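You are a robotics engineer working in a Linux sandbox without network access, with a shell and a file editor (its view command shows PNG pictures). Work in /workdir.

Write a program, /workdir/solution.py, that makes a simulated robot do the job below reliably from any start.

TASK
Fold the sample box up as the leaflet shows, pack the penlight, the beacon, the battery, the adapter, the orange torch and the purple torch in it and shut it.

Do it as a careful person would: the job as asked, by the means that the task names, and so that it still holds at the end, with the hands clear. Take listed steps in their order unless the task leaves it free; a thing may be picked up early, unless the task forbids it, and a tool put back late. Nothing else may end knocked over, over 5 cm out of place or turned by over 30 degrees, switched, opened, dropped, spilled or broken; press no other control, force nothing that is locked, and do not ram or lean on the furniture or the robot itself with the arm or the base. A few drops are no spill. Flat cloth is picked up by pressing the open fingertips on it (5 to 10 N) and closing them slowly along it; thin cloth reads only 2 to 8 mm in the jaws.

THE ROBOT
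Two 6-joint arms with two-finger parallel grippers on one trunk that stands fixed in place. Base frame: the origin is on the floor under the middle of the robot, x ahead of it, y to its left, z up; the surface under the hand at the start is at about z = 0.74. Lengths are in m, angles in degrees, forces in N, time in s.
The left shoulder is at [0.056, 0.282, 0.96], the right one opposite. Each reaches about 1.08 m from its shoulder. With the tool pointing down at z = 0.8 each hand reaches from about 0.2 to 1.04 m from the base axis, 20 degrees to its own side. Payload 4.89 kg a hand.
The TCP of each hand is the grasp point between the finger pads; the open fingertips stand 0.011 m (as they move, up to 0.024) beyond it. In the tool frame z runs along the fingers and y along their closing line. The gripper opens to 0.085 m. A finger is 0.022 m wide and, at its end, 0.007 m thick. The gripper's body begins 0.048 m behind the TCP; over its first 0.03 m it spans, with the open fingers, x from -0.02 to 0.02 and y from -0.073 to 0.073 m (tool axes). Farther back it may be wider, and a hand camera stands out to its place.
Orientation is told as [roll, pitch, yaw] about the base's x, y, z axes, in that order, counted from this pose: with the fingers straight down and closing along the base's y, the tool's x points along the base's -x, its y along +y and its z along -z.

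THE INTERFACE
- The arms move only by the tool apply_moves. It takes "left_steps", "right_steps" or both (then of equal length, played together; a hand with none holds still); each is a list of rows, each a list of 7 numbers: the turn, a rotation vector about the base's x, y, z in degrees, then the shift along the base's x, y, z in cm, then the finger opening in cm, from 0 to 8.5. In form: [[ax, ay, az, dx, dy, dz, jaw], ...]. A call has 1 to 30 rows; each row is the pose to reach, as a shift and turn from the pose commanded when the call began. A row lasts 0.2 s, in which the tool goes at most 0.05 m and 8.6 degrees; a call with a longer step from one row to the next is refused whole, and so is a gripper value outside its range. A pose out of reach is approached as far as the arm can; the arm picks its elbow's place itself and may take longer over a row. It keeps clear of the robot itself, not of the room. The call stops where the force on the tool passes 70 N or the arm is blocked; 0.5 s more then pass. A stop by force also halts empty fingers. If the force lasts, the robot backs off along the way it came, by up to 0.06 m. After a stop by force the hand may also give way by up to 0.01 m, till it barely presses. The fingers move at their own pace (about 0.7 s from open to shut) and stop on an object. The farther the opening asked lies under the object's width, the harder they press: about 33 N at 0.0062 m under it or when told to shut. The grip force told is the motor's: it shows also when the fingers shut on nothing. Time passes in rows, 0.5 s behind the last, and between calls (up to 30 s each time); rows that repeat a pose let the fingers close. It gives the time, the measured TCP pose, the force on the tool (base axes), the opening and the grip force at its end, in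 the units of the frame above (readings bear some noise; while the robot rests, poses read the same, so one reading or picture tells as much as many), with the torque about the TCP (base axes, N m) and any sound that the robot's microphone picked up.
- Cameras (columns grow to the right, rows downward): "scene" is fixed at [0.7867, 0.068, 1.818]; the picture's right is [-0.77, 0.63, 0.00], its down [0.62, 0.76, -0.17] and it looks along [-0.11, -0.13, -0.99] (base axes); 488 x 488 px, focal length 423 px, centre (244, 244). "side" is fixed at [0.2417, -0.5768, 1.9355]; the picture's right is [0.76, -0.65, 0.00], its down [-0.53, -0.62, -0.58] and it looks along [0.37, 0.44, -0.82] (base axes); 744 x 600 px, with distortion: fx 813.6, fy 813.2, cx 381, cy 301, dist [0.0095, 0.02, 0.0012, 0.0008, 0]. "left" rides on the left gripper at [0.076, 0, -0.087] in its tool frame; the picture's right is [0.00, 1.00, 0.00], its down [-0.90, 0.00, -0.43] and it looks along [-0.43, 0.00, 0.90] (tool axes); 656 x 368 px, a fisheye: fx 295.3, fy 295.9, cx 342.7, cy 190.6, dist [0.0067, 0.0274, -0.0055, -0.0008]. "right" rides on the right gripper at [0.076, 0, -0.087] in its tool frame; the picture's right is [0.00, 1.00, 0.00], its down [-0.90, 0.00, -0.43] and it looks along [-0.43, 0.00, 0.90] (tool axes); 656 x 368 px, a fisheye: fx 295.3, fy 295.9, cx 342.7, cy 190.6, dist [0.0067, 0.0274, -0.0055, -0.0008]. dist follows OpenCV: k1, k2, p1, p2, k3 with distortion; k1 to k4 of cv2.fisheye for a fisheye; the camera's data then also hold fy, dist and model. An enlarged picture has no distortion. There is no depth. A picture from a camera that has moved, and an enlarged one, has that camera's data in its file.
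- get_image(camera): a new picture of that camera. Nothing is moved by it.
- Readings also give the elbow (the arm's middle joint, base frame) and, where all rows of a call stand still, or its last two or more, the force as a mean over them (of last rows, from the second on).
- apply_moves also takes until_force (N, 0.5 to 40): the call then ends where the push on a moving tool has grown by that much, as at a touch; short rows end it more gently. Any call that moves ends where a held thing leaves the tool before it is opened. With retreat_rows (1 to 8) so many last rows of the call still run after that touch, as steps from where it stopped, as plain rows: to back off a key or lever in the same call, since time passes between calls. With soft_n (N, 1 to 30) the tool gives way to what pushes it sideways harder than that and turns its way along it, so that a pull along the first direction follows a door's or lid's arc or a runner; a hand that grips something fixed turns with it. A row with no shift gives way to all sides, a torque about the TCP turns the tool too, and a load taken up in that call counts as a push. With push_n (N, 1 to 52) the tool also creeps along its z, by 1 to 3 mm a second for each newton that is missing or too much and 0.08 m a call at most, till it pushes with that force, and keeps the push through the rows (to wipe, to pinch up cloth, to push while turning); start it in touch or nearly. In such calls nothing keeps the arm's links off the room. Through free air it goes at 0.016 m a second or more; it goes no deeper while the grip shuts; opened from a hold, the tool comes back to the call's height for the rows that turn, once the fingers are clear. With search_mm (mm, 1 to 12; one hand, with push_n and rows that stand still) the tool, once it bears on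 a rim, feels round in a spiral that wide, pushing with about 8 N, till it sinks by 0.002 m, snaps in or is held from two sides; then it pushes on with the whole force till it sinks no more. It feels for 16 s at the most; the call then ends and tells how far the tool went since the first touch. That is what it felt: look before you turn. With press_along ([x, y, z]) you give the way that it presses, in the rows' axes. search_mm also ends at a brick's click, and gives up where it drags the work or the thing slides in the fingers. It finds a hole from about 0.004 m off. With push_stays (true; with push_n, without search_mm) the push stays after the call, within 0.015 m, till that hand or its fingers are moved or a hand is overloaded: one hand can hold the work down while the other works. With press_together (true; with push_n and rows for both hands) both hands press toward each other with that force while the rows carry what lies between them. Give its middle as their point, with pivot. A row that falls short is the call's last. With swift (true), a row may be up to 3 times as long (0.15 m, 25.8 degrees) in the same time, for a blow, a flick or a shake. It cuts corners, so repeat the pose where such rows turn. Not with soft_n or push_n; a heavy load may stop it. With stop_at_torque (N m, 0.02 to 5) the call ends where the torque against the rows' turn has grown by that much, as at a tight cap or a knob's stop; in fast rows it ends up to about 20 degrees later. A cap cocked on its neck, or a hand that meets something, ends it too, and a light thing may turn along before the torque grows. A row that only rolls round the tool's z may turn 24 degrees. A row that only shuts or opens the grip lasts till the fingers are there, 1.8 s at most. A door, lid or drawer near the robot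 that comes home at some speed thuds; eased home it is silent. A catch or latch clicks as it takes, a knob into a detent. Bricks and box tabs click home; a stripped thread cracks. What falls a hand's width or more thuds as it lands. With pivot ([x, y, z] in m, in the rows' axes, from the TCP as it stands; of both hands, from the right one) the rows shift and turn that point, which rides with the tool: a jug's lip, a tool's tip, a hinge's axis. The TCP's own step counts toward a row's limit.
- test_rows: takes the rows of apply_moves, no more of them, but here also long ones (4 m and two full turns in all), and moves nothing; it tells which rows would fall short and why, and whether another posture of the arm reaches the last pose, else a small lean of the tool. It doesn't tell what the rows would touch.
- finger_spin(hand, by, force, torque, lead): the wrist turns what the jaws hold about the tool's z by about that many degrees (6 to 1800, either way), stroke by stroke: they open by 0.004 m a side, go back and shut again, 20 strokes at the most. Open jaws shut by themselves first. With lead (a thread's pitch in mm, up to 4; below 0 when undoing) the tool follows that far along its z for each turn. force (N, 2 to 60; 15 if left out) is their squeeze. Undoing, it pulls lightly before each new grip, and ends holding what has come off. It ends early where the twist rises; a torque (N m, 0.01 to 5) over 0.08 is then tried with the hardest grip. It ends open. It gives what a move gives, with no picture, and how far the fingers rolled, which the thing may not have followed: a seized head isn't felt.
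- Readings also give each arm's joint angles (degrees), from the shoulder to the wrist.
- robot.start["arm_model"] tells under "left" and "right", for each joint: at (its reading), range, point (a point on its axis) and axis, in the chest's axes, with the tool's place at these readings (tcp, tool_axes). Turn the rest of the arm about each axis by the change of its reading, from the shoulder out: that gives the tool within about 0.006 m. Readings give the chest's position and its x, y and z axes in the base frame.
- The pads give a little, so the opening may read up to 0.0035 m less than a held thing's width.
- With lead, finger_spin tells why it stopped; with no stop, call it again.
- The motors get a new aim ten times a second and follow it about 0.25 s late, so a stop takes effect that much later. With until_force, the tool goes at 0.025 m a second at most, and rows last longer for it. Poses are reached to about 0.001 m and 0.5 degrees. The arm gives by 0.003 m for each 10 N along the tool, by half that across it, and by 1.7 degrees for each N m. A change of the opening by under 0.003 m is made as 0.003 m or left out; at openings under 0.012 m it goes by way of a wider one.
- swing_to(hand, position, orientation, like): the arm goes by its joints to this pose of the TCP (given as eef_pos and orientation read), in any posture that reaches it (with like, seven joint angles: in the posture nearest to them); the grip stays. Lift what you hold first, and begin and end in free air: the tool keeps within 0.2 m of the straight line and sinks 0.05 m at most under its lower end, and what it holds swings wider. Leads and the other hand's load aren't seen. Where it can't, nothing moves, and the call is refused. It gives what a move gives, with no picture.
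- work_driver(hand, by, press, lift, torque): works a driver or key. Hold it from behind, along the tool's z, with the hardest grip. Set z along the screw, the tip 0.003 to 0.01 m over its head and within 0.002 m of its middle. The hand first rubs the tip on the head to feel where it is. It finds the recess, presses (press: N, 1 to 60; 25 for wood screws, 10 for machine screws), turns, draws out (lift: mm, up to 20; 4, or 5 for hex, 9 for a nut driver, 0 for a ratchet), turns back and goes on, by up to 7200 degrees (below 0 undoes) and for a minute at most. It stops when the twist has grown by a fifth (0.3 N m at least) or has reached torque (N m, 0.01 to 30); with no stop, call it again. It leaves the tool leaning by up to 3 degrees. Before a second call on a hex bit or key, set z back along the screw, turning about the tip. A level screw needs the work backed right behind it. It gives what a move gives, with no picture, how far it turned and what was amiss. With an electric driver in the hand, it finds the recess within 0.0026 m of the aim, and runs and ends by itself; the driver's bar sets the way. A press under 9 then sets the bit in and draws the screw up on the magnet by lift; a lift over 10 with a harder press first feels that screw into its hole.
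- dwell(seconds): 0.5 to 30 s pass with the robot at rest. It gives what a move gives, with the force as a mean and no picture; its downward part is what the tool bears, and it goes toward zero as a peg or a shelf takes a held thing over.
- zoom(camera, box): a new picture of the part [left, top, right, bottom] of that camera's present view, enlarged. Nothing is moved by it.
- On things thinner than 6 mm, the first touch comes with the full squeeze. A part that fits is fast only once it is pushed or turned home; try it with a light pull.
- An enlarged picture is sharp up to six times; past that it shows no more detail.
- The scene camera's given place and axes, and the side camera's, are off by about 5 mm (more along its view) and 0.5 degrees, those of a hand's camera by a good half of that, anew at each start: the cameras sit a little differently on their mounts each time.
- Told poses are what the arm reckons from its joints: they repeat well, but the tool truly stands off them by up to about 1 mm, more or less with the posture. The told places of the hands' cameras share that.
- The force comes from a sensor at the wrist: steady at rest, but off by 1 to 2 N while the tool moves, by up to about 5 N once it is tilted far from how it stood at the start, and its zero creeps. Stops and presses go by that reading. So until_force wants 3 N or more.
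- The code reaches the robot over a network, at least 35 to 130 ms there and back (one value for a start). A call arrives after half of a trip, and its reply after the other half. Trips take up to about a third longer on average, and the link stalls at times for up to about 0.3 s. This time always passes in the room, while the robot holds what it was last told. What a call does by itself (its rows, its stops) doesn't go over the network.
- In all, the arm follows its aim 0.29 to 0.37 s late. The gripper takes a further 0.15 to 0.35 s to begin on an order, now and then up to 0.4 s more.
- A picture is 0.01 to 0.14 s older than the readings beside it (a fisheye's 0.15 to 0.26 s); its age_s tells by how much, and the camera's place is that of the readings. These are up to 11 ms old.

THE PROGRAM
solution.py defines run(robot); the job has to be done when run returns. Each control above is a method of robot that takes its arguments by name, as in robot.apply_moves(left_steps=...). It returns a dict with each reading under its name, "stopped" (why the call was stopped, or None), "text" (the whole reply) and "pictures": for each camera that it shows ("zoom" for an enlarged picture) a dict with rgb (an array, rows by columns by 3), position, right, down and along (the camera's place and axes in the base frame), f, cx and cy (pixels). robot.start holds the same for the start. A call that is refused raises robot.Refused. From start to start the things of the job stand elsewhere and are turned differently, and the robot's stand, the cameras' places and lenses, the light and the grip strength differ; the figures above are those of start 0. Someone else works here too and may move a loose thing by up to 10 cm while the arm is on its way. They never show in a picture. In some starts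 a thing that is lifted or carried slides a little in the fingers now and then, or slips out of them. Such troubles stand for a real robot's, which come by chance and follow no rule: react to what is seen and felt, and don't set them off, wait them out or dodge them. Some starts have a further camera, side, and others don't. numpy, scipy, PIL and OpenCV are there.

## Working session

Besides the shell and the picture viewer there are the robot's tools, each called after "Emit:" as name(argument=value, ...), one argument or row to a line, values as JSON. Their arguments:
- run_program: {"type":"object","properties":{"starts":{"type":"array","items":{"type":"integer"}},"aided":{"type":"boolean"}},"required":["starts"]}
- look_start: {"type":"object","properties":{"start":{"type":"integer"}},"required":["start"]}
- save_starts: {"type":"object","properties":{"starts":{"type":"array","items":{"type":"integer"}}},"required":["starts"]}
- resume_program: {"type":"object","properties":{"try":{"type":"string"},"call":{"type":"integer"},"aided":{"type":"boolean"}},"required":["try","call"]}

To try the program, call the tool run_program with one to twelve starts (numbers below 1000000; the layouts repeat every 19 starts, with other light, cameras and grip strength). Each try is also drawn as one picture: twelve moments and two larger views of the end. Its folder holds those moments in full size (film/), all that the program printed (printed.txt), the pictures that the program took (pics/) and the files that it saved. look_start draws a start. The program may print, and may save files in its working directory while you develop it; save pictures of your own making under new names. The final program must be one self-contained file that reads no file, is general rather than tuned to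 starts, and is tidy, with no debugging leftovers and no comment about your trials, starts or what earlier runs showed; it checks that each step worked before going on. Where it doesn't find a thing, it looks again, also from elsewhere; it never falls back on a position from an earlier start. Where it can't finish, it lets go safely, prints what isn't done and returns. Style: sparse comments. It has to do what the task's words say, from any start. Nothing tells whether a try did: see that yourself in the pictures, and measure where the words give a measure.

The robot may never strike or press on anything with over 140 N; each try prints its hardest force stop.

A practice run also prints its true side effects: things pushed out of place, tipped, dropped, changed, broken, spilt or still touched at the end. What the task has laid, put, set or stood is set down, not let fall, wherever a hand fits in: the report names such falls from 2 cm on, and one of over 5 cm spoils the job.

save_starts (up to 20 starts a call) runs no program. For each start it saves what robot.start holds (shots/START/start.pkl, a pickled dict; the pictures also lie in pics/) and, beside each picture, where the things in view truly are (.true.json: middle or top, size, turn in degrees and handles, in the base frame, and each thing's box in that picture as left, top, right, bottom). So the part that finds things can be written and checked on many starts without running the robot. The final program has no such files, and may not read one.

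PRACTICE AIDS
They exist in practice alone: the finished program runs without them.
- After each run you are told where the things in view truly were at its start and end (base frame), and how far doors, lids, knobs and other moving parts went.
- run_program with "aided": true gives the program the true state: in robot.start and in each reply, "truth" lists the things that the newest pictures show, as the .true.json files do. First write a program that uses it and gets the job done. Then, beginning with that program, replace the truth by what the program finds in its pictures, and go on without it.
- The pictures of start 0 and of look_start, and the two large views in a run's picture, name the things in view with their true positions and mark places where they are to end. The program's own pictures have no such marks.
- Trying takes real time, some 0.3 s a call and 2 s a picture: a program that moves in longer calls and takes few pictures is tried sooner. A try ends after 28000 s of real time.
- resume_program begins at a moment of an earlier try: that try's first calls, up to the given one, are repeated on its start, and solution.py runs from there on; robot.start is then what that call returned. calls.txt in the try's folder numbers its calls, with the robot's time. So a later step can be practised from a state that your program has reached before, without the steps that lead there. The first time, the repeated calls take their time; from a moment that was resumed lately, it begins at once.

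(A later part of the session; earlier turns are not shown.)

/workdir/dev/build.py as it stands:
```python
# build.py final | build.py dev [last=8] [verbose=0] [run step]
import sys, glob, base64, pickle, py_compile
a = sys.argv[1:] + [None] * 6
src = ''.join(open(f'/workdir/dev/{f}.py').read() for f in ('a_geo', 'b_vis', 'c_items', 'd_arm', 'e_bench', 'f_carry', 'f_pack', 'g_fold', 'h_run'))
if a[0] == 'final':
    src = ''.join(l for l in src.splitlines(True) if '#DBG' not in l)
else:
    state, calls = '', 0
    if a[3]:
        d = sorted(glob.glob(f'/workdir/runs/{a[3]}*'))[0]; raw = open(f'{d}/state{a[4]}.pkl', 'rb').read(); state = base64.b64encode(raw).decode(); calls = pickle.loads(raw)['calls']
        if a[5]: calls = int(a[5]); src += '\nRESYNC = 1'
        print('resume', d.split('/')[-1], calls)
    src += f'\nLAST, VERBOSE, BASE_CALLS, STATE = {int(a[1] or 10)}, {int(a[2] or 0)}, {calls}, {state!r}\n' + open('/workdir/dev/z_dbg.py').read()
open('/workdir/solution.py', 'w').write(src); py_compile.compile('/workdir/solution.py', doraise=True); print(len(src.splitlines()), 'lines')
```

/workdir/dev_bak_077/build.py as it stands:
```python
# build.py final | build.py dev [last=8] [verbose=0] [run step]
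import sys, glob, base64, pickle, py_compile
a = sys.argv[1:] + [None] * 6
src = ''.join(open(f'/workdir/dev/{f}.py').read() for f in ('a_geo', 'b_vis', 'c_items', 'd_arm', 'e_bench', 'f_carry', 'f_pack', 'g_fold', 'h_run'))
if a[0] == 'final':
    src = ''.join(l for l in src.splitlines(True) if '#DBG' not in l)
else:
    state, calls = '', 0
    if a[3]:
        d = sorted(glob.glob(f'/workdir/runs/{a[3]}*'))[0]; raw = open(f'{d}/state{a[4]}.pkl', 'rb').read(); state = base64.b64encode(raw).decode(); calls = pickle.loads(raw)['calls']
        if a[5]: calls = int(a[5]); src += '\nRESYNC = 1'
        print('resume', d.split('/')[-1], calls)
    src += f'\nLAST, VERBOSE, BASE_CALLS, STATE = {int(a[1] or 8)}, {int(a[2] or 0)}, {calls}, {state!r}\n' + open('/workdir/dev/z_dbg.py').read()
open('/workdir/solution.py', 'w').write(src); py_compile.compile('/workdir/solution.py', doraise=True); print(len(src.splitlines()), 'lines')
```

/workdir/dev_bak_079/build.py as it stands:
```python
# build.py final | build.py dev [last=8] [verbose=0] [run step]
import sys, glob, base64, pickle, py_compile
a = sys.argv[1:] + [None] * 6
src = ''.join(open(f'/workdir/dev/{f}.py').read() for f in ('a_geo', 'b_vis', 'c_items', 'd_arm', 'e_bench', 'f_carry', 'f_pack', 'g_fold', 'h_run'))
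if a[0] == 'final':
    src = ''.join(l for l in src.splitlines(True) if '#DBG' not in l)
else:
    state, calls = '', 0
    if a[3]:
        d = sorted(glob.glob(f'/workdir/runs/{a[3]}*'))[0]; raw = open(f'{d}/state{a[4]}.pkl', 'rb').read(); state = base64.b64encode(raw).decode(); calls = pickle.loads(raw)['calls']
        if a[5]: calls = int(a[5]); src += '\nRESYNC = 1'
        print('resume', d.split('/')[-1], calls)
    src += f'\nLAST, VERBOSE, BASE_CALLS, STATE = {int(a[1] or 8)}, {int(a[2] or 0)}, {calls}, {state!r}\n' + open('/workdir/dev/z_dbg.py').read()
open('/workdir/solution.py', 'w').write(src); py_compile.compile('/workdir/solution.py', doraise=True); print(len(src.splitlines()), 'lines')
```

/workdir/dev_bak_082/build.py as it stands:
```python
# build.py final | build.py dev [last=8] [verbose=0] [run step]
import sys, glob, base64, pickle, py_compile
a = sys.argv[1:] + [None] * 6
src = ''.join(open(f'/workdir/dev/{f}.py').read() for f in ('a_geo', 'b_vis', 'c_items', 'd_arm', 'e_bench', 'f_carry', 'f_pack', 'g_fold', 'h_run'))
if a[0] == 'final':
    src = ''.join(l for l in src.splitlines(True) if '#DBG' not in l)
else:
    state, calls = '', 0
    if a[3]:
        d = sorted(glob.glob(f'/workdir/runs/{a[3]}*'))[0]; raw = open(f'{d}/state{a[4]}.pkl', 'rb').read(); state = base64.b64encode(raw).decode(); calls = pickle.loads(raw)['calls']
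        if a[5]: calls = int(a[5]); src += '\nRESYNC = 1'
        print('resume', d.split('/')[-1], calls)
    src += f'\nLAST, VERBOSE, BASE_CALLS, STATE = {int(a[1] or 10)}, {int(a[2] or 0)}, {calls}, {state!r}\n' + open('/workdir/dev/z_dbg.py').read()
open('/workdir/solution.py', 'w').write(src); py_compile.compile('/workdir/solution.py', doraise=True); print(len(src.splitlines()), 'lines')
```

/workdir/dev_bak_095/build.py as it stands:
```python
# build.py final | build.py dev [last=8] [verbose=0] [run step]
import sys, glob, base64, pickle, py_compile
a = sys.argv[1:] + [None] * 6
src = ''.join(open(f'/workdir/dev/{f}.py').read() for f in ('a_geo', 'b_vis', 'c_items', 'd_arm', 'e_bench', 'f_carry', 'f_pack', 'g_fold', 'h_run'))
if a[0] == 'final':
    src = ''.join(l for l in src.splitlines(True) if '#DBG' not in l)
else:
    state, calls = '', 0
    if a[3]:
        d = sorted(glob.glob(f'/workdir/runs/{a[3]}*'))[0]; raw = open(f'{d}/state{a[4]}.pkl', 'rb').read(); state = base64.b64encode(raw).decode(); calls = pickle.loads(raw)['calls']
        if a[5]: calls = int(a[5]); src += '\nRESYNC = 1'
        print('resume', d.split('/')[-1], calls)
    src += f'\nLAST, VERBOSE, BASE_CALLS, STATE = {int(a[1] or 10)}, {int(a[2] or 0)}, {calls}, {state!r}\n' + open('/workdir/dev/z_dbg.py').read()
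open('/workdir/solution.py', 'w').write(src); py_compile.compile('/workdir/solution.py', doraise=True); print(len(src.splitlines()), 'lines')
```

```bash
cd /workdir/dev && python3 build.py final && wc -l ../solution.py && awk 'length>120' ../solution.py | head; grep -n '#' ../solution.py | head -60
```

```text
1641 lines
1641 ../solution.py
17:# Box frame: origin under the middle of the base, y towards the lid, x away from the robot.
185:# Colours are log ratios less those of the table: warm is red over blue, green is green over both.
350:# patch: length and width of the coloured part; width: in the jaws; slot: x, y and tool yaw in the box
361:# axis points to the narrower end; doubt is how far the patch's size is off, slant allowed for
1266:        # pulling towards the robot makes the fingertips rise, so that pull is aimed downwards
1387:        # a hard peel only cocks the edge, as it would go on to crease the inner wall before the wall's top
1480:            # this much lets the lid rest where fingers fit behind it
1546:        # a lid that is bent already would come down on the ears, so the back wall is pushed upright first
1552:    # the flap's edge has to slide down the finger as it turns in: that friction keeps the box from sliding
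1578:# what is done, by which function, and the creases that it leaves at any angle when it is broken off
```

```bash
cd /workdir && sed -n 1,420p solution.py
```

```text
"""Fold the sample box as its leaflet shows, pack the six samples and shut it."""
from collections import Counter, namedtuple

import cv2
import numpy as np
from scipy.ndimage import maximum_filter1d
from scipy.sparse.csgraph import shortest_path
from scipy.spatial.distance import cdist
from scipy.spatial.transform import Rotation

HANDS = ('left', 'right')
TABLE = 0.74
CARD = 0.003
UP = np.array([0.0, 0.0, 1.0])
FINGERS_DOWN = np.diag([-1.0, 1.0, -1.0])

# Box frame: origin under the middle of the base, y towards the lid, x away from the robot.
SIDE_X, EAR_Y, WALL_Y, WALL = 0.0865, 0.088, 0.0916, 0.049
LID_Y, LID, WING_X, FLAP = 0.1405, 0.173, 0.082, 0.040
FLAP_Y, FRONT_EDGE, RIM = LID_Y + LID, -0.1925, 0.052


class Failed(Exception):
    pass


def vec(*values):
    return np.array(values, float)


def cos_sin(degrees):
    return np.cos(np.radians(degrees)), np.sin(np.radians(degrees))


def turn(axis, degrees):
    return Rotation.from_rotvec(vec(*axis) * np.radians(degrees)).as_matrix()


def make_panels():
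    """name -> (parent or None for the table, a point of its crease, the way out from it, outline), lying flat."""
    def both(*half):
        return list(half) + [(-x, y) for x, y in half[::-1]]

    panels = {
        'base': (None, (0, WALL_Y), (0, -1), both((SIDE_X, -WALL_Y), (SIDE_X, WALL_Y))),
        'front': ('base', (0, -WALL_Y), (0, -1), both((0.087, -WALL_Y), (0.087, -0.1406))),
        'top': ('front', (0, -0.1406), (0, -1), both((0.083, -0.1406), (0.083, -0.1475))),
        'inner': ('top', (0, -0.1475), (0, -1), both(
            (0.083, -0.1475), (0.080, FRONT_EDGE), (0.065, FRONT_EDGE), (0.064, -0.196),
            (0.030, -0.196), (0.029, FRONT_EDGE))),
        'back': (None, (0, WALL_Y), (0, 1), both((0.0855, WALL_Y), (0.0855, LID_Y))),
        'lid': ('back', (0, LID_Y), (0, 1), both((WING_X, LID_Y), (WING_X, FLAP_Y))),
        'flap': ('lid', (0, FLAP_Y), (0, 1), both((0.076, FLAP_Y), (0.065, FLAP_Y + FLAP))),
    }
    for s, where in ((-1, 'near '), (1, 'far ')):
        def mirrored(*outline):
            return [(s * x, y) for x, y in outline]

        edge = SIDE_X + WALL
        panels[where + 'side'] = ('base', (s * SIDE_X, 0), (s, 0), mirrored(
            (SIDE_X, -EAR_Y), (edge, -EAR_Y), (edge, EAR_Y), (SIDE_X, EAR_Y)))
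        for way, name, end in ((-1, 'front ear', 0.1465), (1, 'back ear', 0.143)):
            panels[where + name] = (where + 'side', (0, way * EAR_Y), (0, way), mirrored(
                (0.0885, way * EAR_Y), (0.134, way * EAR_Y), (0.134, way * (end - 0.02)),
                (0.124, way * end), (0.0885, way * end)))
        panels[where + 'wing'] = ('lid', (s * WING_X, 0), (s, 0), mirrored(
            (WING_X, 0.1465), (0.0907, 0.148), (0.099, 0.1535), (0.107, 0.1625), (0.114, 0.1745),
            (0.122, 0.1925), (0.122, 0.292), (WING_X, 0.306)))
    return panels


PANELS = make_panels()


def placements(folds):
    """name -> (rotation, shift) that take a panel from its flat place to its folded one."""
    placed = {}
    for name, (parent, crease, out, _) in PANELS.items():
        pivot, bend = vec(*crease, CARD / 2), turn((out[1], -out[0], 0), folds[name])
        rotation, shift = placed[parent] if parent else (np.eye(3), 0)
        placed[name] = rotation @ bend, shift + rotation @ (pivot - bend @ pivot)
    return placed


def outline_samples():
    """Points round both faces of each panel, with the outline's direction at each."""
    names, points, tangents, faces = [], [], [], []
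    for name, (*_, outline) in PANELS.items():
        for z in (0, CARD):
            corners = np.array([(x, y, z) for x, y in outline])
            first = len(points)
            for a, b in zip(corners, np.roll(corners, -1, 0)):
                count = int(np.linalg.norm(b - a) / 0.004) + 1
                points += [a + (b - a) * k / count for k in range(count)]
                tangents += [(b - a) / np.linalg.norm(b - a)] * count
            names += [name] * (len(points) - first)
            faces.append(slice(first, len(points)))
    return np.array(names), np.array(points), np.array(tangents), faces


OWNER, OUTLINE, TANGENT, FACES = outline_samples()
MEMBERS = {name: np.flatnonzero(OWNER == name) for name in PANELS}


class Frame:
    """Axes on the table; x points away from the robot, whichever way y does."""

    def __init__(self, x, y, yaw):
        c, s = cos_sin(yaw)
        self.pose, self.origin, self.handed = vec(x, y, yaw), vec(x, y, TABLE), 1 if c > 0 else -1
        self.axes = np.array([(c * self.handed, s * self.handed, 0), (-s, c, 0), UP]).T

    def world(self, point):
        return self.origin + np.asarray(point, float) @ self.axes.T

    def local(self, point):
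        return (np.asarray(point, float) - self.origin) @ self.axes


class Box(Frame):
    """Where the box lies and how far each crease is folded."""

    def __init__(self, x, y, yaw, folds):
        super().__init__(x, y, yaw)
        self.folds = {**dict.fromkeys(PANELS, 0), **folds}

    def tool(self, yaw=0, lean_y=0):
        """Fingers down, closing along y at yaw 0, the gripper's body leaning towards +y."""
        rotation = turn((1, 0, 0), -lean_y) @ turn(UP, yaw)
        return self.axes @ rotation @ FINGERS_DOWN @ np.diag([1, self.handed, 1])

    def folded(self, flat=OUTLINE):
        points = np.empty_like(flat)
        for name, (rotation, shift) in placements(self.folds).items():
            points[MEMBERS[name]] = flat[MEMBERS[name]] @ rotation.T + shift
        return self.world(points)

    def polygons(self):
        points = self.folded()
        return [points[face] for face in FACES]

    def surface(self):
        """Points spread over all panels."""
        points = self.folded()
        rings = [points[index].mean(0) * (1 - scale) + points[index] * scale
                 for index in MEMBERS.values() for scale in (1, 0.6, 0.2)]
        return np.vstack(rings)[::5]

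    def with_folds(self, changes):
        return Box(*self.pose, {**self.folds, **changes})

    def rocked(self):
        """The change of folds as the box rocks from its base onto its lid, or back."""
        return {'base': self.folds['back'], 'back': self.folds['base']}

    def shifted(self, by):
        return Box(*(self.pose + (*by, 0)), self.folds)


class Leaflet(Frame):
    """The leaflet leans back from its foot, whose middle is the origin."""
    HALF, SLOPE, HEIGHT = 0.21, 2.0, 0.27

    def surface(self):
        z, y = np.meshgrid(np.linspace(0, self.HEIGHT, 10), np.linspace(-self.HALF, self.HALF, 22))
        return self.world(np.c_[z.ravel() / self.SLOPE, y.ravel(), z.ravel()])


MAP_CORNER, MAP_SHAPE, MAP_CELL = vec(0.3, -0.8), (225, 375), 0.004


def to_cells(points):
    """Cells of the table's map, as an index."""
    cells = np.round((np.asarray(points)[..., :2] - MAP_CORNER) / MAP_CELL).astype(np.int32)
    return tuple(np.clip(cells, 0, np.subtract(MAP_SHAPE, 1)).T)


def cover(polygons):
    covered = np.zeros(MAP_SHAPE, np.uint8)
    for polygon in polygons:
        cv2.fillPoly(covered, [np.c_[to_cells(polygon)[::-1]]], 1)
    return covered > 0


# Colours are log ratios less those of the table: warm is red over blue, green is green over both.
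CARD_WARM, WHITE = 0.54, (0.16, 0, 0.3)


class Camera:
    """What is learnt of a hand camera: the table's colour in it and how it sits on its mount."""

    def __init__(self):
        self.table, self.mount = None, np.zeros(6)


class View:
    def __init__(self, picture, camera):
        self.data, self.camera = picture, camera
        self.axes = np.array([picture['right'], picture['down'], picture['along']], float)
        self.position = np.array(picture['position'], float)
        log = np.log(cv2.GaussianBlur(picture['rgb'].astype(np.float32), (0, 0), 0.8) + 4)
        red, green, blue = cv2.split(log)
        self.colour = np.dstack([red - blue, green - (red + blue) / 2, (red + green + blue) / 3])
        self.size = self.colour.shape[:2]
        if camera.table is None:
            camera.table = self.table_colour()
        self.colour -= camera.table
        self.colour[picture['rgb'].min(-1) > 235] = WHITE
        warm, green, light = cv2.split(self.colour)
        neutral = (abs(green) < 0.09) & (light > -1.0)
        self.card = neutral & (warm > CARD_WARM * 0.6) & (warm < CARD_WARM * 1.5)
        self.table = neutral & (abs(warm) < 0.085)
        self.beyond = neutral & (warm < CARD_WARM * 0.55)
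        shade = cv2.blur(light * self.table, (61, 61)) / (cv2.blur(self.table.astype(np.float32), (61, 61)) + 0.05)
        self.colour[..., 2] -= np.minimum(shade, 0)

    def table_colour(self):
        """The bluest colour that covers much of the work area."""
        grid = np.mgrid[0.5:1:0.005, -0.5:0.4:0.005].reshape(2, -1).T
        seen = self.sample(self.colour, self.project(np.c_[grid, np.full(len(grid), TABLE)]))
        seen = seen[seen[:, 2] > np.log(60)]
        counts, edges = np.histogram(seen[:, 0], np.arange(-1, 1, 0.04))
        warm = edges[np.argmax(counts > 0.3 * counts.max())] + 0.03
        return np.median(seen[abs(seen[:, 0] - warm) < 0.07], 0)

    def project(self, points, mount=None):
        mount = self.camera.mount if mount is None else mount
        ray = ((points - self.position) @ self.axes.T - mount[:3]) @ Rotation.from_rotvec(mount[3:]).as_matrix()
        radius = np.hypot(ray[..., 0], ray[..., 1]) + 1e-9
        angle = np.minimum(np.arctan2(radius, ray[..., 2]), 1.5)
        scale = angle * np.polyval([*self.data['dist'][::-1], 1], angle ** 2) / radius
        return np.stack([self.data['cx'] + self.data['f'] * scale * ray[..., 0],
                         self.data['cy'] + self.data['fy'] * scale * ray[..., 1]], -1)

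    @staticmethod
    def sample(image, pixels):
        """The image's values at these pixels, 0 outside it."""
        flat = pixels.reshape(-1, 2).astype(np.float32)
        padded = np.resize(flat, (len(flat) // 1000 + 1, 1000, 2))
        values = cv2.remap(image.astype(np.float32), padded, None, cv2.INTER_LINEAR)
        return values.reshape(-1, *image.shape[2:])[:len(flat)].reshape(*pixels.shape[:-1], *image.shape[2:])

    def plan(self, image, corner, shape, cell, height):
        """The image as seen from straight above on a level plane; rows run along x."""
        cells = np.moveaxis(np.indices(shape), 0, -1) * cell + corner
        return self.sample(image, self.project(np.dstack([cells, np.full(shape, TABLE + height)])))

    def silhouette(self, box, zoom=1):
        pixels = (self.project(box.folded()) + 0.5) * zoom - 0.5
        fixed = np.round(pixels * 8).astype(np.int32)
        mask = np.zeros(np.multiply(self.size, zoom), np.uint8)
        for under, over in zip(FACES[::2], FACES[1::2]):
            a, b = fixed[under], fixed[over]
            for shape in (a, b, *np.stack([a, b, np.roll(b, -1, 0), np.roll(a, -1, 0)], 1)):
                cv2.fillPoly(mask, [shape], 1, shift=3)
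        return mask

    def mismatch(self, box):
        inside = self.silhouette(box) > 0
        return (inside & self.beyond).sum() + (~inside & self.card).sum()

    def edges(self, box, reach):
        """Pair the box's silhouette with the card's edge against the table, up to reach pixels off."""
        pixels = self.project(box.folded())
        along = self.project(box.folded(OUTLINE + TANGENT * 0.001)) - pixels
        normal = along[:, ::-1] * (1, -1) / (np.linalg.norm(along, axis=1, keepdims=True) + 1e-9)
        mask = self.silhouette(box, 3)

        def covered(offset):
            return self.sample(mask, (pixels + normal * offset + 0.5) * 3 - 0.5) > 0.5

        normal *= np.where(covered(0.7), -1, 1)[:, None]
        index = np.flatnonzero(~covered(0.7) & ~covered(5) & covered(-0.7) & covered(-5))
        steps = np.arange(-reach - 4, reach + 4.1, 0.5)
        probes = pixels[index, None] + normal[index, None] * steps[:, None]
        card, table = self.sample(self.card, probes), self.sample(self.table, probes)
        warm = self.sample(self.colour[..., 0], probes) - CARD_WARM / 2
        here, after = warm[:, 8:-8], warm[:, 9:-7]
        crossing = (here > 0) & (after <= 0) & (card[:, :-16] > 0.5) & (table[:, 16:] > 0.5)
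        offsets = np.where(crossing, steps[8:-8] + 0.5 * here / np.maximum(here - after, 1e-6), np.inf)
        offset = offsets[np.arange(len(index)), np.argmin(abs(offsets), 1)]
        found = np.isfinite(offset)
        contradicted = ~found & ((table[:, 0] > 0.5) | (card[:, -1] > 0.5))
        kept = index[found]
        return kept, normal[kept], pixels[kept] + normal[kept] * offset[found, None], contradicted.sum()


def best_cover(evidence, polygons, yaws):
    """The place and turn at which the polygons best cover the evidence on a map, and end where it does."""
    middle = MAP_CORNER + 100 * MAP_CELL

    def best_at(yaw):
        inside = cover(polygon[:, :2] @ turn(UP, -yaw)[:2, :2] + middle for polygon in polygons)[:201, :201]
        pattern = 2.0 * inside - cv2.dilate(inside.astype(np.uint8), np.ones((11, 11)))
        scores = cv2.filter2D(evidence.astype(np.float32), -1, pattern, borderType=cv2.BORDER_CONSTANT)
        return scores.max(), *MAP_CORNER + MAP_CELL * vec(*np.unravel_index(scores.argmax(), MAP_SHAPE)), yaw

    return max(map(best_at, yaws))[1:]


def search_box(views, folds, yaws):
    evidence = sum(view.plan(view.card * 1.0 - view.table, MAP_CORNER, MAP_SHAPE, MAP_CELL, 0.01) for view in views)
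    return Box(*best_cover(np.clip(evidence, -1, 1), Box(0, 0, 0, folds).polygons(), yaws), folds)


def search_leaflet(bare, box):
    """The leaflet's foot, where it hides the table beyond the blank."""
    evidence = np.where(bare | cover(box.polygons()), -1, 1)
    evidence[:to_cells(box.origin)[0]] = -1
    foot = np.array([(0, -1), (0, 1), (0.3, 1), (0.3, -1)]) * Leaflet.HALF
    return Leaflet(*best_cover(evidence, [foot], range(-30, 31, 2)))


def fit_box(views, box, loose=(), calibrate=False, slack=0.03):
    """Refine the box's pose, its loose creases and, if asked, the cameras' mounts; None if it won't fit."""
    cameras = list(dict.fromkeys(view.camera for view in views)) if calibrate else []
    prior = np.r_[box.pose, [box.folds[name] for name in loose], np.zeros(6 * len(cameras))]
    spread = np.r_[slack, slack, 8, [10] * len(loose), ([0.003] * 3 + [0.005] * 3) * len(cameras)]

    def unpack(state):
        values = prior + state * spread
        mounts = dict(zip(cameras, values[3 + len(loose):].reshape(-1, 6)))
        return Box(*values[:3], {**box.folds, **dict(zip(loose, values[3:]))}), mounts

    def misfit(state):
        guess, mounts = unpack(state)
        points = guess.folded()
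        return np.concatenate([((view.project(points[index], mounts.get(view.camera)) - edge) * normal).sum(1)
                               for view, (index, normal, edge, _) in zip(views, pairs)])

    state, fitted, unit = np.zeros(len(prior)), box, np.eye(len(prior))
    for reach in (24, 12, 6, 3):
        pairs = [view.edges(fitted, reach) for view in views]
        slopes = np.array([misfit(state + step * 0.01) - misfit(state - step * 0.01) for step in unit]).T * 50
        for _ in range(4):
            residual = misfit(state)
            weights = 0.25 / (1 + (residual * 4 / reach) ** 2)
            knowledge = slopes.T * weights @ slopes + unit
            state = state - np.linalg.solve(knowledge, slopes.T * weights @ residual + state)
        fitted, mounts = unpack(state)
        for camera, mount in mounts.items():
            camera.mount = mount
    matched, contradicted = sum(len(pair[0]) for pair in pairs), sum(pair[3] for pair in pairs)
    own = 3 + len(loose)
    error = np.sqrt(np.diag(np.linalg.inv(knowledge[:own, :own])))[:3] * spread[:3]
    sure = matched > 5 * contradicted and max(error[:2]) < 0.0015 and error[2] < 0.8
    return fitted if sure else None


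# patch: length and width of the coloured part; width: in the jaws; slot: x, y and tool yaw in the box
Kind = namedtuple('Kind', 'patch height width slot')
KINDS = {
    'penlight': Kind((0.115, 0.019), 0.018, 0.019, (0.0, 0.064, 0)),
    'beacon': Kind((0.042, 0.042), 0.026, 0.044, (0.010, -0.053, 90)),
    'battery': Kind((0.046, 0.026), 0.017, 0.026, (0.047, -0.016, 0)),
    'adapter': Kind((0.044, 0.034), 0.022, 0.034, (-0.034, -0.020, 0)),
    'orange torch': Kind((0.063, 0.032), 0.026, 0.025, (-0.037, 0.025, 0)),
    'purple torch': Kind((0.063, 0.032), 0.026, 0.025, (0.037, 0.025, 0)),
}
TORCH_HEAD, CLEAR_SIGHT = 0.02, 0.005
# axis points to the narrower end; doubt is how far the patch's size is off, slant allowed for
Sighting = namedtuple('Sighting', 'centre axis slant doubt')


def disc(cells):
    return cv2.getStructuringElement(cv2.MORPH_ELLIPSE, (2 * cells + 1, 2 * cells + 1))


def item_masks(colour):
    warm, green, light = cv2.split(colour)
    masks = {
        'penlight': (warm < -0.45) & (abs(green) < 0.14) & (light < 0.15),
        'beacon': (warm > 0.6) & (green < -0.22),
        'orange torch': (warm > 0.95) & (green > -0.12) & (green < 0.2),
        'purple torch': (abs(warm + 0.1) < 0.3) & (green < -0.19),
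        'battery': (abs(warm) < 0.35) & (green > 0.15),
        'adapter': (abs(warm - WHITE[0]) < 0.09) & (abs(green) < 0.07) & (light > 0.1),
    }
    masks = {name: (mask & (light > -1.5)).astype(np.uint8) for name, mask in masks.items()}
    white = cv2.morphologyEx(masks['adapter'], cv2.MORPH_OPEN, disc(1))
    levers = cv2.dilate(masks['orange torch'] | masks['purple torch'], disc(5))
    label = cv2.morphologyEx(masks['battery'] & (1 - levers), cv2.MORPH_CLOSE, disc(4))
    label = cv2.morphologyEx(label, cv2.MORPH_OPEN, disc(3))
    _, parts = cv2.connectedComponents(white)
    cap = np.isin(parts, parts[cv2.dilate(label, disc(2)) & white > 0]) & cv2.dilate(label, disc(9))
    masks['battery'], masks['adapter'] = label | cap, white & (1 - cap)
    return masks


def measure_patch(kind, cells, eye, height):
    """A patch of colour, given as places on a level plane at that height, taken for an item."""
    drop = eye[2] - TABLE - height
    cells = cells + (eye[:2] - cells) * (kind.height / 2 - height) / drop
    centre, size, angle = cv2.minAreaRect(cells.astype(np.float32) * 1000)
    centre, size = np.divide(centre, 1000), np.divide(size, 1000) + 0.001
    axis = vec(*cos_sin(angle + 90 * (size[1] > size[0])))
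    if (cells.mean(0) - centre) @ axis > 0:
        axis = -axis
    slant = np.linalg.norm(centre - eye[:2]) / drop
    excess = np.sort(size)[::-1] - kind.patch
    doubt = max(-excess.min(), excess.max() - kind.height * slant, 0)
    return Sighting(centre, axis, slant, doubt)


def sight_items(view, box):
    """name -> the patches that have the item's colour and about its size, and lie on the table or the box."""
    cell, height = 0.0015, 0.013
    reach = min(0.5, 1.3 * (view.position[2] - TABLE))
    corner, shape = view.position[:2] - reach, (int(2 * reach / cell),) * 2
    colour = view.plan(view.colour + (0, 0, 9), corner, shape, cell, height) - np.float32((0, 0, 9))
    ground = view.plan(view.table | view.card & (view.silhouette(box) > 0), corner, shape, cell, height)
    unseen = cv2.dilate((colour[..., 2] < -8).astype(np.uint8), disc(2))
    found = {name: [] for name in KINDS}
    for name, mask in item_masks(colour).items():
        mask = cv2.morphologyEx(cv2.morphologyEx(mask, cv2.MORPH_CLOSE, disc(3)), cv2.MORPH_OPEN, disc(2))
        for contour in cv2.findContours(mask, cv2.RETR_EXTERNAL, cv2.CHAIN_APPROX_NONE)[0]:
            if len(contour) < 30:
                continue
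            patch = cv2.fillPoly(np.zeros_like(mask), [contour], 1)
            sighting = measure_patch(KINDS[name], np.argwhere(patch) * cell + corner, view.position, height)
```

```bash
cd /workdir && sed -n 420,850p solution.py
```

```text
            sighting = measure_patch(KINDS[name], np.argwhere(patch) * cell + corner, view.position, height)
            if sighting.doubt < 0.014 and sighting.slant < 1.2 and not (unseen & patch).any():
                rim = cv2.dilate(patch, disc(9)) > cv2.dilate(patch, disc(5))
                if ground[rim].mean() > 0.55:
                    found[name].append(sighting)
    return found


def spine(name, sighting):
    """Points along the item's middle line; the item lies within half its width of them."""
    length = KINDS[name].patch[0] + 0.03 * (name == 'adapter') - KINDS[name].patch[1]
    return sighting.centre + np.linspace(-0.5, 0.5, 9)[:, None] * length * sighting.axis


Pose = namedtuple('Pose', 'position rotation jaw')
PAD = 0.011
HAND_GRID = np.mgrid[-1:1:5j, -1:1:7j, :1].reshape(3, -1).T


def finger_reach(jaw):
    """How far the fingertips stand beyond the TCP."""
    return 0.0102 + 0.013 * np.sqrt(max(0, 1 - (jaw / 0.085) ** 2))


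def tip_pose(point, rotation, jaw=0):
    return Pose(point - rotation[:, 2] * finger_reach(jaw), rotation, jaw)


def raised(pose, by):
    return pose._replace(position=pose.position + UP * by)


def backed_off(pose, by):
    return pose._replace(position=pose.position - pose.rotation[:, 2] * by)


def attitude(pose):
    return Rotation.from_matrix(pose.rotation @ FINGERS_DOWN).as_rotvec()


def turn_between(a, b):
    return np.degrees(np.linalg.norm(attitude(b) - attitude(a)))


def blend(a, b, share):
    """Turns go by way of the fingers-down pose, which keeps the wrist off its limits."""
    rotation = Rotation.from_rotvec(attitude(a) * (1 - share) + attitude(b) * share).as_matrix()
    return Pose(a.position * (1 - share) + b.position * share, rotation @ FINGERS_DOWN, b.jaw)


def hand_points(pose, load):
    """Points on the underside of the fingers, what they hold, the knuckles, the body and the camera."""
    half, reach = pose.jaw / 2, finger_reach(pose.jaw)
    levels = ((0, max(PAD, load), half + 0.007, reach), (0, 0.018, half + 0.028, -0.02),
              (0, 0.04, 0.055, -0.06), (0.076, 0.02, 0.02, -0.07))
    points = np.vstack([HAND_GRID * (dx, dy, 0) + (x, 0, z) for x, dx, dy, z in levels])
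    return pose.position + points @ pose.rotation.T


def overlap(pose, obstacles, margin, load=0):
    """How far the hand has to rise to be above the obstacle points that come within margin of it."""
    hand = hand_points(pose, load)
    near = cdist(hand[:, :2], obstacles[:, :2]) < margin
    return np.where(near, obstacles[:, 2] - hand[:, 2:], -1).max()


class Arm:
    def __init__(self, robot, side):
        self.robot, self.side, self.camera = robot, side, Camera()
        self.clicks, self.load, self.pin_force = 0, None, 0
        self.outward = 1 if side == 'left' else -1
        self.shoulder = vec(0.06, 0.42 * self.outward, 0.96)
        self.read(robot.start)
        self.aim = Pose(self.position, self.rotation, min(self.opening, 0.085))

    def read(self, reply):
        self.position, self.force = vec(*reply[self.side + '_eef_pos']), vec(*reply[self.side + '_contact_force'])
        self.rotation = Rotation.from_euler('xyz', reply[self.side + '_orientation'], True).as_matrix() @ FINGERS_DOWN
        self.opening = reply[self.side + '_opening']
        self.tip = self.position + self.rotation[:, 2] * finger_reach(self.opening)
        self.clicks += reply.get('text', '').partition('heard')[2].partition('\n')[0].count('click')

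    def spare_reach(self, pose):
        along = pose.rotation[:, 2]
        wrist = pose.position - 0.242 * along - self.shoulder
        bearing = np.arctan2(wrist[1], wrist[0]) + self.outward * np.arcsin(0.133 / np.hypot(*wrist[:2]))
        ahead = vec(np.cos(bearing), np.sin(bearing), 0)
        link = np.cross(np.cross(ahead, UP), along)
        wrist -= 0.1 * link / np.linalg.norm(link) * np.sign(link @ ahead)
        return 0.817 - np.hypot(wrist @ ahead, wrist[2])

    def reachable(self, pose):
        """The pose, leant towards the shoulder if it is out of reach otherwise."""
        axis = np.cross(pose.position - self.shoulder, UP)
        for degrees in range(0, 47, 2):
            leant = pose._replace(rotation=turn(axis / np.linalg.norm(axis), degrees) @ pose.rotation)
            if self.spare_reach(leant) > 0.005:
                break
        return leant

    def sync(self, loaded=False):
        """Take the measured pose for the commanded one, less what the arm gives under its load."""
        along = self.rotation[:, 2]
        give = 0.00015 * (self.force + along * (self.force @ along)) * loaded
        self.aim = Pose(self.position - give, self.rotation, self.aim.jaw)

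    def steps(self, rows):
        return {self.side + '_steps': [
            [*Rotation.from_matrix(row.rotation @ self.aim.rotation.T).as_rotvec(degrees=True).tolist(),
             *((row.position - self.aim.position) * 100).tolist(), float(row.jaw * 100)] for row in rows]}

    def send(self, rows, **how):
        return self.arrive(rows, self.robot.apply_moves(**self.steps(rows), **how), how)

    def arrive(self, rows, reply, how=()):
        """Take in the reply to these rows; gives why they were cut short, if they were."""
        self.read(reply)
        self.aim, stopped = rows[-1], reply['stopped']
        if not stopped and 'push_n' not in how and np.linalg.norm(self.position - self.aim.position) > 0.015:
            stopped = 'it fell short'
        if stopped or 'push_n' in how:
            self.sync(loaded=not stopped)
        return stopped

    def move(self, *poses, step=0.045, rest=0, **how):
        """Go through the poses; True if a touch that was asked for ended it."""
        rows = []
        for a, b in zip((self.aim, *poses), poses):
            count = int(max(np.linalg.norm(b.position - a.position) / step, turn_between(a, b) / 8.4)) + 1
            rows += [blend(a, b, (k + 1) / count) for k in range(count)]
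        rows += rows[-1:] * rest
        for first in range(0, len(rows), 30):
            batch = rows[first:first + 30]
            stopped = self.send(batch, **how)
            if not stopped:
                continue
            if 'held thing' in stopped:
                reached = np.argmin([np.linalg.norm(row.position - self.position) for row in batch])
                return self.move(*rows[first + reached:], step=step, **how)
            if 'until_force' in how and 'as was asked' in stopped:
                return True
            raise Failed(f'the {self.side} arm stopped: {stopped}')
        return False

    def touch(self, pose, force=4, step=0.004):
        return self.move(pose, step=step, until_force=force)

    def press(self, force, way, *poses, **how):
        self.move(*poses or [self.aim], rest=0 if poses else 4, push_n=force, press_along=way.tolist(), **how)

    def pin(self, force=None, pull=0):
        """Stay pressing down, and pull sideways with no more than is asked."""
        self.wait(0.5)
        self.pin_force = force or self.pin_force
        eased = self.aim._replace(position=self.aim.position + (self.force + pull) * (0.0006, 0.0004, 0))
        self.press(self.pin_force, -UP, eased, eased, eased, push_stays=True)

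    def drag(self, shift, force=4):
        """Draw what the fingertips stand on along with them."""
        self.press(force, -UP)
        self.press(force, -UP, self.aim._replace(position=self.aim.position + shift), step=0.005)

    def withdraw(self, *poses, step=0.015):
        """Move out of a loaded touch into free air."""
        self.move(*poses, step=step, rest=1)
        self.sync()

    def set_jaw(self, jaw):
        self.move(self.aim._replace(jaw=min(jaw, 0.085)), rest=1)

    def wait(self, seconds):
        self.read(self.robot.dwell(seconds=seconds))

    def look(self):
        self.wait(0.5)
        return View(self.robot.get_image(camera=self.side)['pictures'][self.side], self.camera)


def move_together(one, its_rows, other, other_rows):
    reply = one.robot.apply_moves(**one.steps(its_rows), **other.steps(other_rows))
    stops = one.arrive(its_rows, reply), other.arrive(other_rows, reply)
    if any(stops):
        raise Failed(f'the arms stopped: {stops[0] or stops[1]}')


SIDES, WINGS = ('near side', 'far side'), ('near wing', 'far wing')
EARS = ('near front ear', 'far front ear', 'near back ear', 'far back ear')
LID_UP = {'back': 40, 'lid': 1, 'flap': 46, 'near wing': 93, 'far wing': 93}
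SPRUNG_OPEN = {**LID_UP, 'back': 60, 'lid': 55}


class Bench:
    """The two arms, and what is known of the box, the leaflet, the items and the bare table."""

    def __init__(self, robot):
        self.robot, self.arms = robot, [Arm(robot, side) for side in HANDS]
        self.box, self.leaflet, self.items, self.bare = None, None, {}, np.zeros(MAP_SHAPE, bool)

    @property
    def front(self):
        return self.arms[self.box.handed > 0]

    @property
    def back(self):
        return self.arms[self.box.handed < 0]

    def other(self, arm):
        return self.arms[arm is self.arms[0]]

    def at(self, point, tool, jaw=0):
        return tip_pose(self.box.world(point), tool, jaw)

    def offset(self, pose, by):
        return pose._replace(position=pose.position + self.box.axes @ by)

    def expect(self, folds):
        self.box = self.box.with_folds(folds)

    def way(self, arm):
        """The side of the box, along its y, that this arm works from."""
        return -1 if arm is self.front else 1

    def obstacles(self, box=None):
        return np.vstack([thing.surface() for thing in (box or self.box, self.leaflet) if thing])

    def corners(self, start, end, load):
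        """The way from start to end, clear of the leaflet and, with a load, round the raised lid."""
        if not self.leaflet:
            return np.array([start, end])
        ahead, aside = -0.035 - load / 2, Leaflet.HALF + 0.11
        exits = [(ahead, y, 0) for y in (-aside, aside, *self.leaflet.local([start, end])[:, 1])]
        round_lid = [(x, y, 0) for x in (-0.13, 0.13) for y in (0.06, 0.36)]
        nodes = np.vstack([start, end, self.leaflet.world(exits), self.box.world(round_lid)]) * (1, 1, 0)
        lines = np.linspace(nodes[:, None], nodes[None], 30)
        x, y, _ = self.leaflet.local(lines).T
        toll = 1 + 1000 * np.minimum(x - ahead, aside - abs(y)).clip(0)
        if load and self.box.folds['back'] > 15:
            toll += 4 * (abs(self.box.local(lines)[..., :2] - (0, 0.215)) < (0.125, 0.14)).all(-1).T
        _, before = shortest_path(toll.mean(-1) * cdist(nodes, nodes) + 0.005, indices=1, return_predecessors=True)
        order = [0]
        while order[-1] != 1:
            order.append(before[order[-1]])
        return nodes[order]

    def route(self, arm, goal, load):
        """Poses on the way to the goal, which keep to this arm's side of the other hand."""
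        corners = self.corners(arm.aim.position, goal.position, load)
        run = np.r_[0, np.cumsum(np.linalg.norm(np.diff(corners[:, :2], axis=0), axis=1) + 1e-6)]
        count = int(max(run[-1] / 0.035, turn_between(arm.aim, goal) / 8)) + 1
        path, way = [blend(arm.aim, goal, k / count) for k in range(count + 1)], self.way(arm)
        for k, pose in enumerate(path[1:-1], 1):
            pose.position[:2] = [np.interp(run[-1] * k / count, run, corners[:, i]) for i in (0, 1)]
            x, y, _ = (pose.position - self.other(arm).tip) @ self.box.axes
            if abs(x) < 0.125:
                path[k] = self.offset(pose, (0, way * max(0, 0.1 - way * y), 0))
        return path

    def travel(self, arm, goal, load=0):
        """Go up, across and down; load is the half length of what the hand holds."""
        path, obstacles, margin = self.route(arm, goal, load), self.obstacles(), 0.023 if load else 0.015
        heights = [pose.position[2] + max(overlap(pose, obstacles, 0.025, load) + margin, 0) for pose in path]
        heights = np.maximum(maximum_filter1d(heights, 3), TABLE + 0.075)
        arm.move(*(arm.reachable(raised(pose, height - pose.position[2])) for pose, height in zip(path, heights)), goal)

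    def hover(self, arm, point, yaw=0):
        self.travel(arm, arm.reachable(self.at(point, self.box.tool(yaw))))

    def park(self, arm, clear_of=None):
        way = self.way(arm)
        out, height = (0.30, 0.18) if arm is self.front else (0.40, 0.24)
        if clear_of:
            out = max(out, way * self.box.local(clear_of.position)[1] + 0.33)
        if np.linalg.norm(self.box.local(arm.tip) - (-0.02, way * out, height)) > 0.04:
            self.hover(arm, (-0.02, way * out, height))

    def note(self, views):
        """Map the bare table and keep the best sighting of each item in these views."""
        seen = [sight_items(view, self.box) for view in views]
        for name in KINDS:
            sightings = [sighting for found in seen for sighting in found[name]
                         if sighting.doubt < CLEAR_SIGHT or name not in self.items]
            if sightings:
                self.items[name] = min(sightings, key=lambda sighting: sighting.doubt + 0.004 * sighting.slant)
        for view in views:
            self.bare |= view.plan(view.table, MAP_CORNER, MAP_SHAPE, MAP_CELL, 0) > 0.5

    def locate(self, *arms, unknown=(), or_else=(), slack=0.03):
        """Fit the box to new views, which it gives. Unknown creases may be at any angle; or_else is a second guess."""
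        def likeliest(*changes):
            """The box as it is expected, unless one of the changes fits clearly better."""
            return min(box, *map(box.with_folds, changes),
                       key=lambda guess: sum(view.mismatch(guess) for view in views) + 100 * (guess is not box))

        for _ in range(3):
            views, box = [arm.look() for arm in arms], self.box
            box = likeliest(dict(or_else))
            for name in unknown:
                box = likeliest(*({name: angle} for angle in range(-40 * (name in EARS), 101, 10)))
            loose = [name for name, angle in box.folds.items() if angle not in (0, 90) or name in unknown]
            box = (fit_box(views, box, loose, slack=slack)
                   or fit_box(views, search_box(views, box.folds, box.pose[2] + np.arange(-45, 46, 3)), loose))
            if box:
                self.box = box
                return views
            for arm in arms:
                arm.move(arm.reachable(raised(arm.aim, 0.05)))
        raise Failed('the box is not to be seen')

    def review(self, unknown=(), or_else=()):
        """Look the box and the items over from both sides."""
        for arm in self.arms:
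            self.park(arm)
        self.note(self.locate(*self.arms, unknown=unknown, or_else=or_else))

    def hold(self, arm, y, force):
        """Pin the box to the table at y, while the other hand checks the place. At a raised lid, this rocks it over."""
        way, helper = self.way(arm), self.other(arm)
        for _ in range(3):
            tool = self.box.tool(-90 * way, lean_y=26 * way)
            rise = max(0, y + PAD - WALL_Y) * np.tan(np.radians(self.box.folds['back']))
            self.travel(arm, self.at((0, y, 0.018 + rise), tool, 0.03))
            if rise > 0.02:
                self.expect(self.box.rocked())
            if arm.touch(self.at((0, y, -0.004), tool, 0.03)):
                arm.press(force, -UP)
                arm.pin(force)
            self.hover(helper, (0.02, y - 0.13 * way, 0.14))
            self.locate(helper)
            if np.linalg.norm(self.box.local(arm.tip) - (0, y, 0.005)) < 0.009:
                return
            self.let_go(arm)
        raise Failed('the box could not be held down')

    def let_go(self, arm):
        arm.withdraw(raised(arm.aim, 0.07), step=0.02)


def find_blank(bench):
    """Find the blank, then view it from several sides to learn how the cameras sit."""
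    views = [View(bench.robot.start['pictures'][arm.side], arm.camera) for arm in bench.arms]
    for x, y in ((0.6, 0.3), (0.72, 0.2), (0.5, 0.2), (0.6, 0.4)):
        bench.box = fit_box(views, search_box(views, {}, range(-180, 180, 3)), calibrate=True)
        if bench.box:
            for arm in bench.arms:
                bench.park(arm)
                views.append(arm.look())
            for arm, point, yaw in ((bench.front, (0.02, -0.02, 0.14), 0), (bench.front, (0, -0.12, 0.15), 90),
                                    (bench.back, (0, 0.27, 0.15), -90), (bench.back, (0.02, 0.18, 0.14), 0)):
                bench.hover(arm, point, yaw)
                views.append(arm.look())
            bench.box = fit_box(views, bench.box, calibrate=True)
        if bench.box:
            bench.note(views)
            bench.leaflet = search_leaflet(bench.bare, bench.box)
            return
        for arm in bench.arms:
            arm.move(Pose(vec(x, y * arm.outward, TABLE + 0.3), FINGERS_DOWN, 0))
        views = [arm.look() for arm in bench.arms]
    raise Failed('the blank is not to be seen')


Load = namedtuple('Load', 'name grasp')


def finger_gap(bench, name, pose):
    """The gap between the fingertips and the nearest other item."""
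    fingers = hand_points(pose, 0)[:len(HAND_GRID), :2]
    return min([cdist(fingers, spine(other, sighting)).min() - KINDS[other].patch[1] / 2
                for other, sighting in bench.items.items() if other != name], default=1)


def grasp_pose(bench, name, sighting, box=None):
    """The arm that takes an item, and its open hand round it, as clear of the box and other items as may be."""
    kind, centre, axis = KINDS[name], sighting.centre, sighting.axis
    point = vec(*centre + axis * TORCH_HEAD * ('torch' in name), TABLE + 0.025)
    arm = max(bench.arms, key=lambda arm: arm.spare_reach(Pose(point, FINGERS_DOWN, 0)))
    own = np.degrees(np.arctan2(axis[1], axis[0]))
    yaws = np.arange(-90, 91, 15) if name == 'beacon' else [(own + 90 + 25 * arm.outward) % 180 - 90 - 25 * arm.outward]
    obstacles, poses = bench.obstacles(box), []
    for spare in (0.024, 0.012):
        for yaw in sorted(yaws, key=abs):
            pose = arm.reachable(Pose(point, turn(UP, yaw) @ FINGERS_DOWN, kind.width + spare))
            lowest = min(hand_points(pose._replace(jaw=jaw), 0)[:, 2].min() for jaw in (pose.jaw, kind.width))
            poses.append(raised(pose, TABLE + 0.0035 - lowest))
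            if overlap(poses[-1], obstacles, 0.03) < 0 and finger_gap(bench, name, poses[-1]) > 0.008:
                return arm, poses[-1]
    return arm, min(poses, key=lambda pose: max(overlap(pose, obstacles, 0.006), 0)
                    - min(finger_gap(bench, name, pose), 0.008))


def grasp_flaws(bench, name, sighting, margin):
    """By how much the hand would meet the box or another item, and a finger of a leaning hand miss this one."""
    kind, (_, pose) = KINDS[name], grasp_pose(bench, name, sighting)
    upper = pose.position[2] + abs(pose.rotation[2]) @ (0, kind.width / 2, -finger_reach(kind.width))
    return (overlap(pose, bench.box.surface(), margin) - 0.003, margin / 4 - finger_gap(bench, name, pose),
            upper - (TABLE + kind.height - 0.004))


def view_under_lid(bench, x):
    return bench.back, bench.at((x, 0.42, 0.15), bench.box.tool(), 0.085)


def close_view(bench, name, sighting):
    """The arm that takes a close look at an item, and its pose for that."""
    x, y, _ = bench.box.local((*sighting.centre, TABLE))
    if bench.box.folds['back'] > 15 and abs(x) < 0.13 and LID_Y < y < 0.3:
        return view_under_lid(bench, x)
    arm, pose = grasp_pose(bench, name, sighting)
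    pose = pose._replace(position=vec(*sighting.centre, TABLE + 0.15))
    return arm, raised(pose, max(overlap(pose, bench.obstacles(), 0.025) + 0.015, 0))


def find_item(bench, name):
    """Look until the item has been seen from close by. One that has tumbled shows another size."""
    lookouts = [(arm, Pose(vec(x, y * arm.outward, TABLE + 0.3), FINGERS_DOWN, 0.085))
                for x in (0.56, 0.74) for y in (0.4, 0.1) for arm in bench.arms] + [view_under_lid(bench, 0)]
    known, doubtful = bench.items.pop(name, None), []
    last = known.centre if known else bench.box.pose[:2]
    for _ in range(20):
        if not known and not lookouts:
            break
        arm, pose = close_view(bench, name, known) if known else lookouts.pop(0)
        bench.park(bench.other(arm), pose)
        bench.travel(arm, arm.reachable(pose))
        seen = sight_items(arm.look(), bench.box)
        bench.items.update({other: sighting for other in seen.keys() - {name} for sighting in seen[other]
                            if sighting.doubt < 0.003 and sighting.slant < 0.8})
        best = min((sighting for sighting in seen[name]
                    if all(np.linalg.norm(sighting.centre - other.centre) > 0.02 for other in doubtful)),
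                   key=lambda sighting: sighting.doubt, default=None)
        if best and known and np.linalg.norm(best.centre - known.centre) < 0.025:
```

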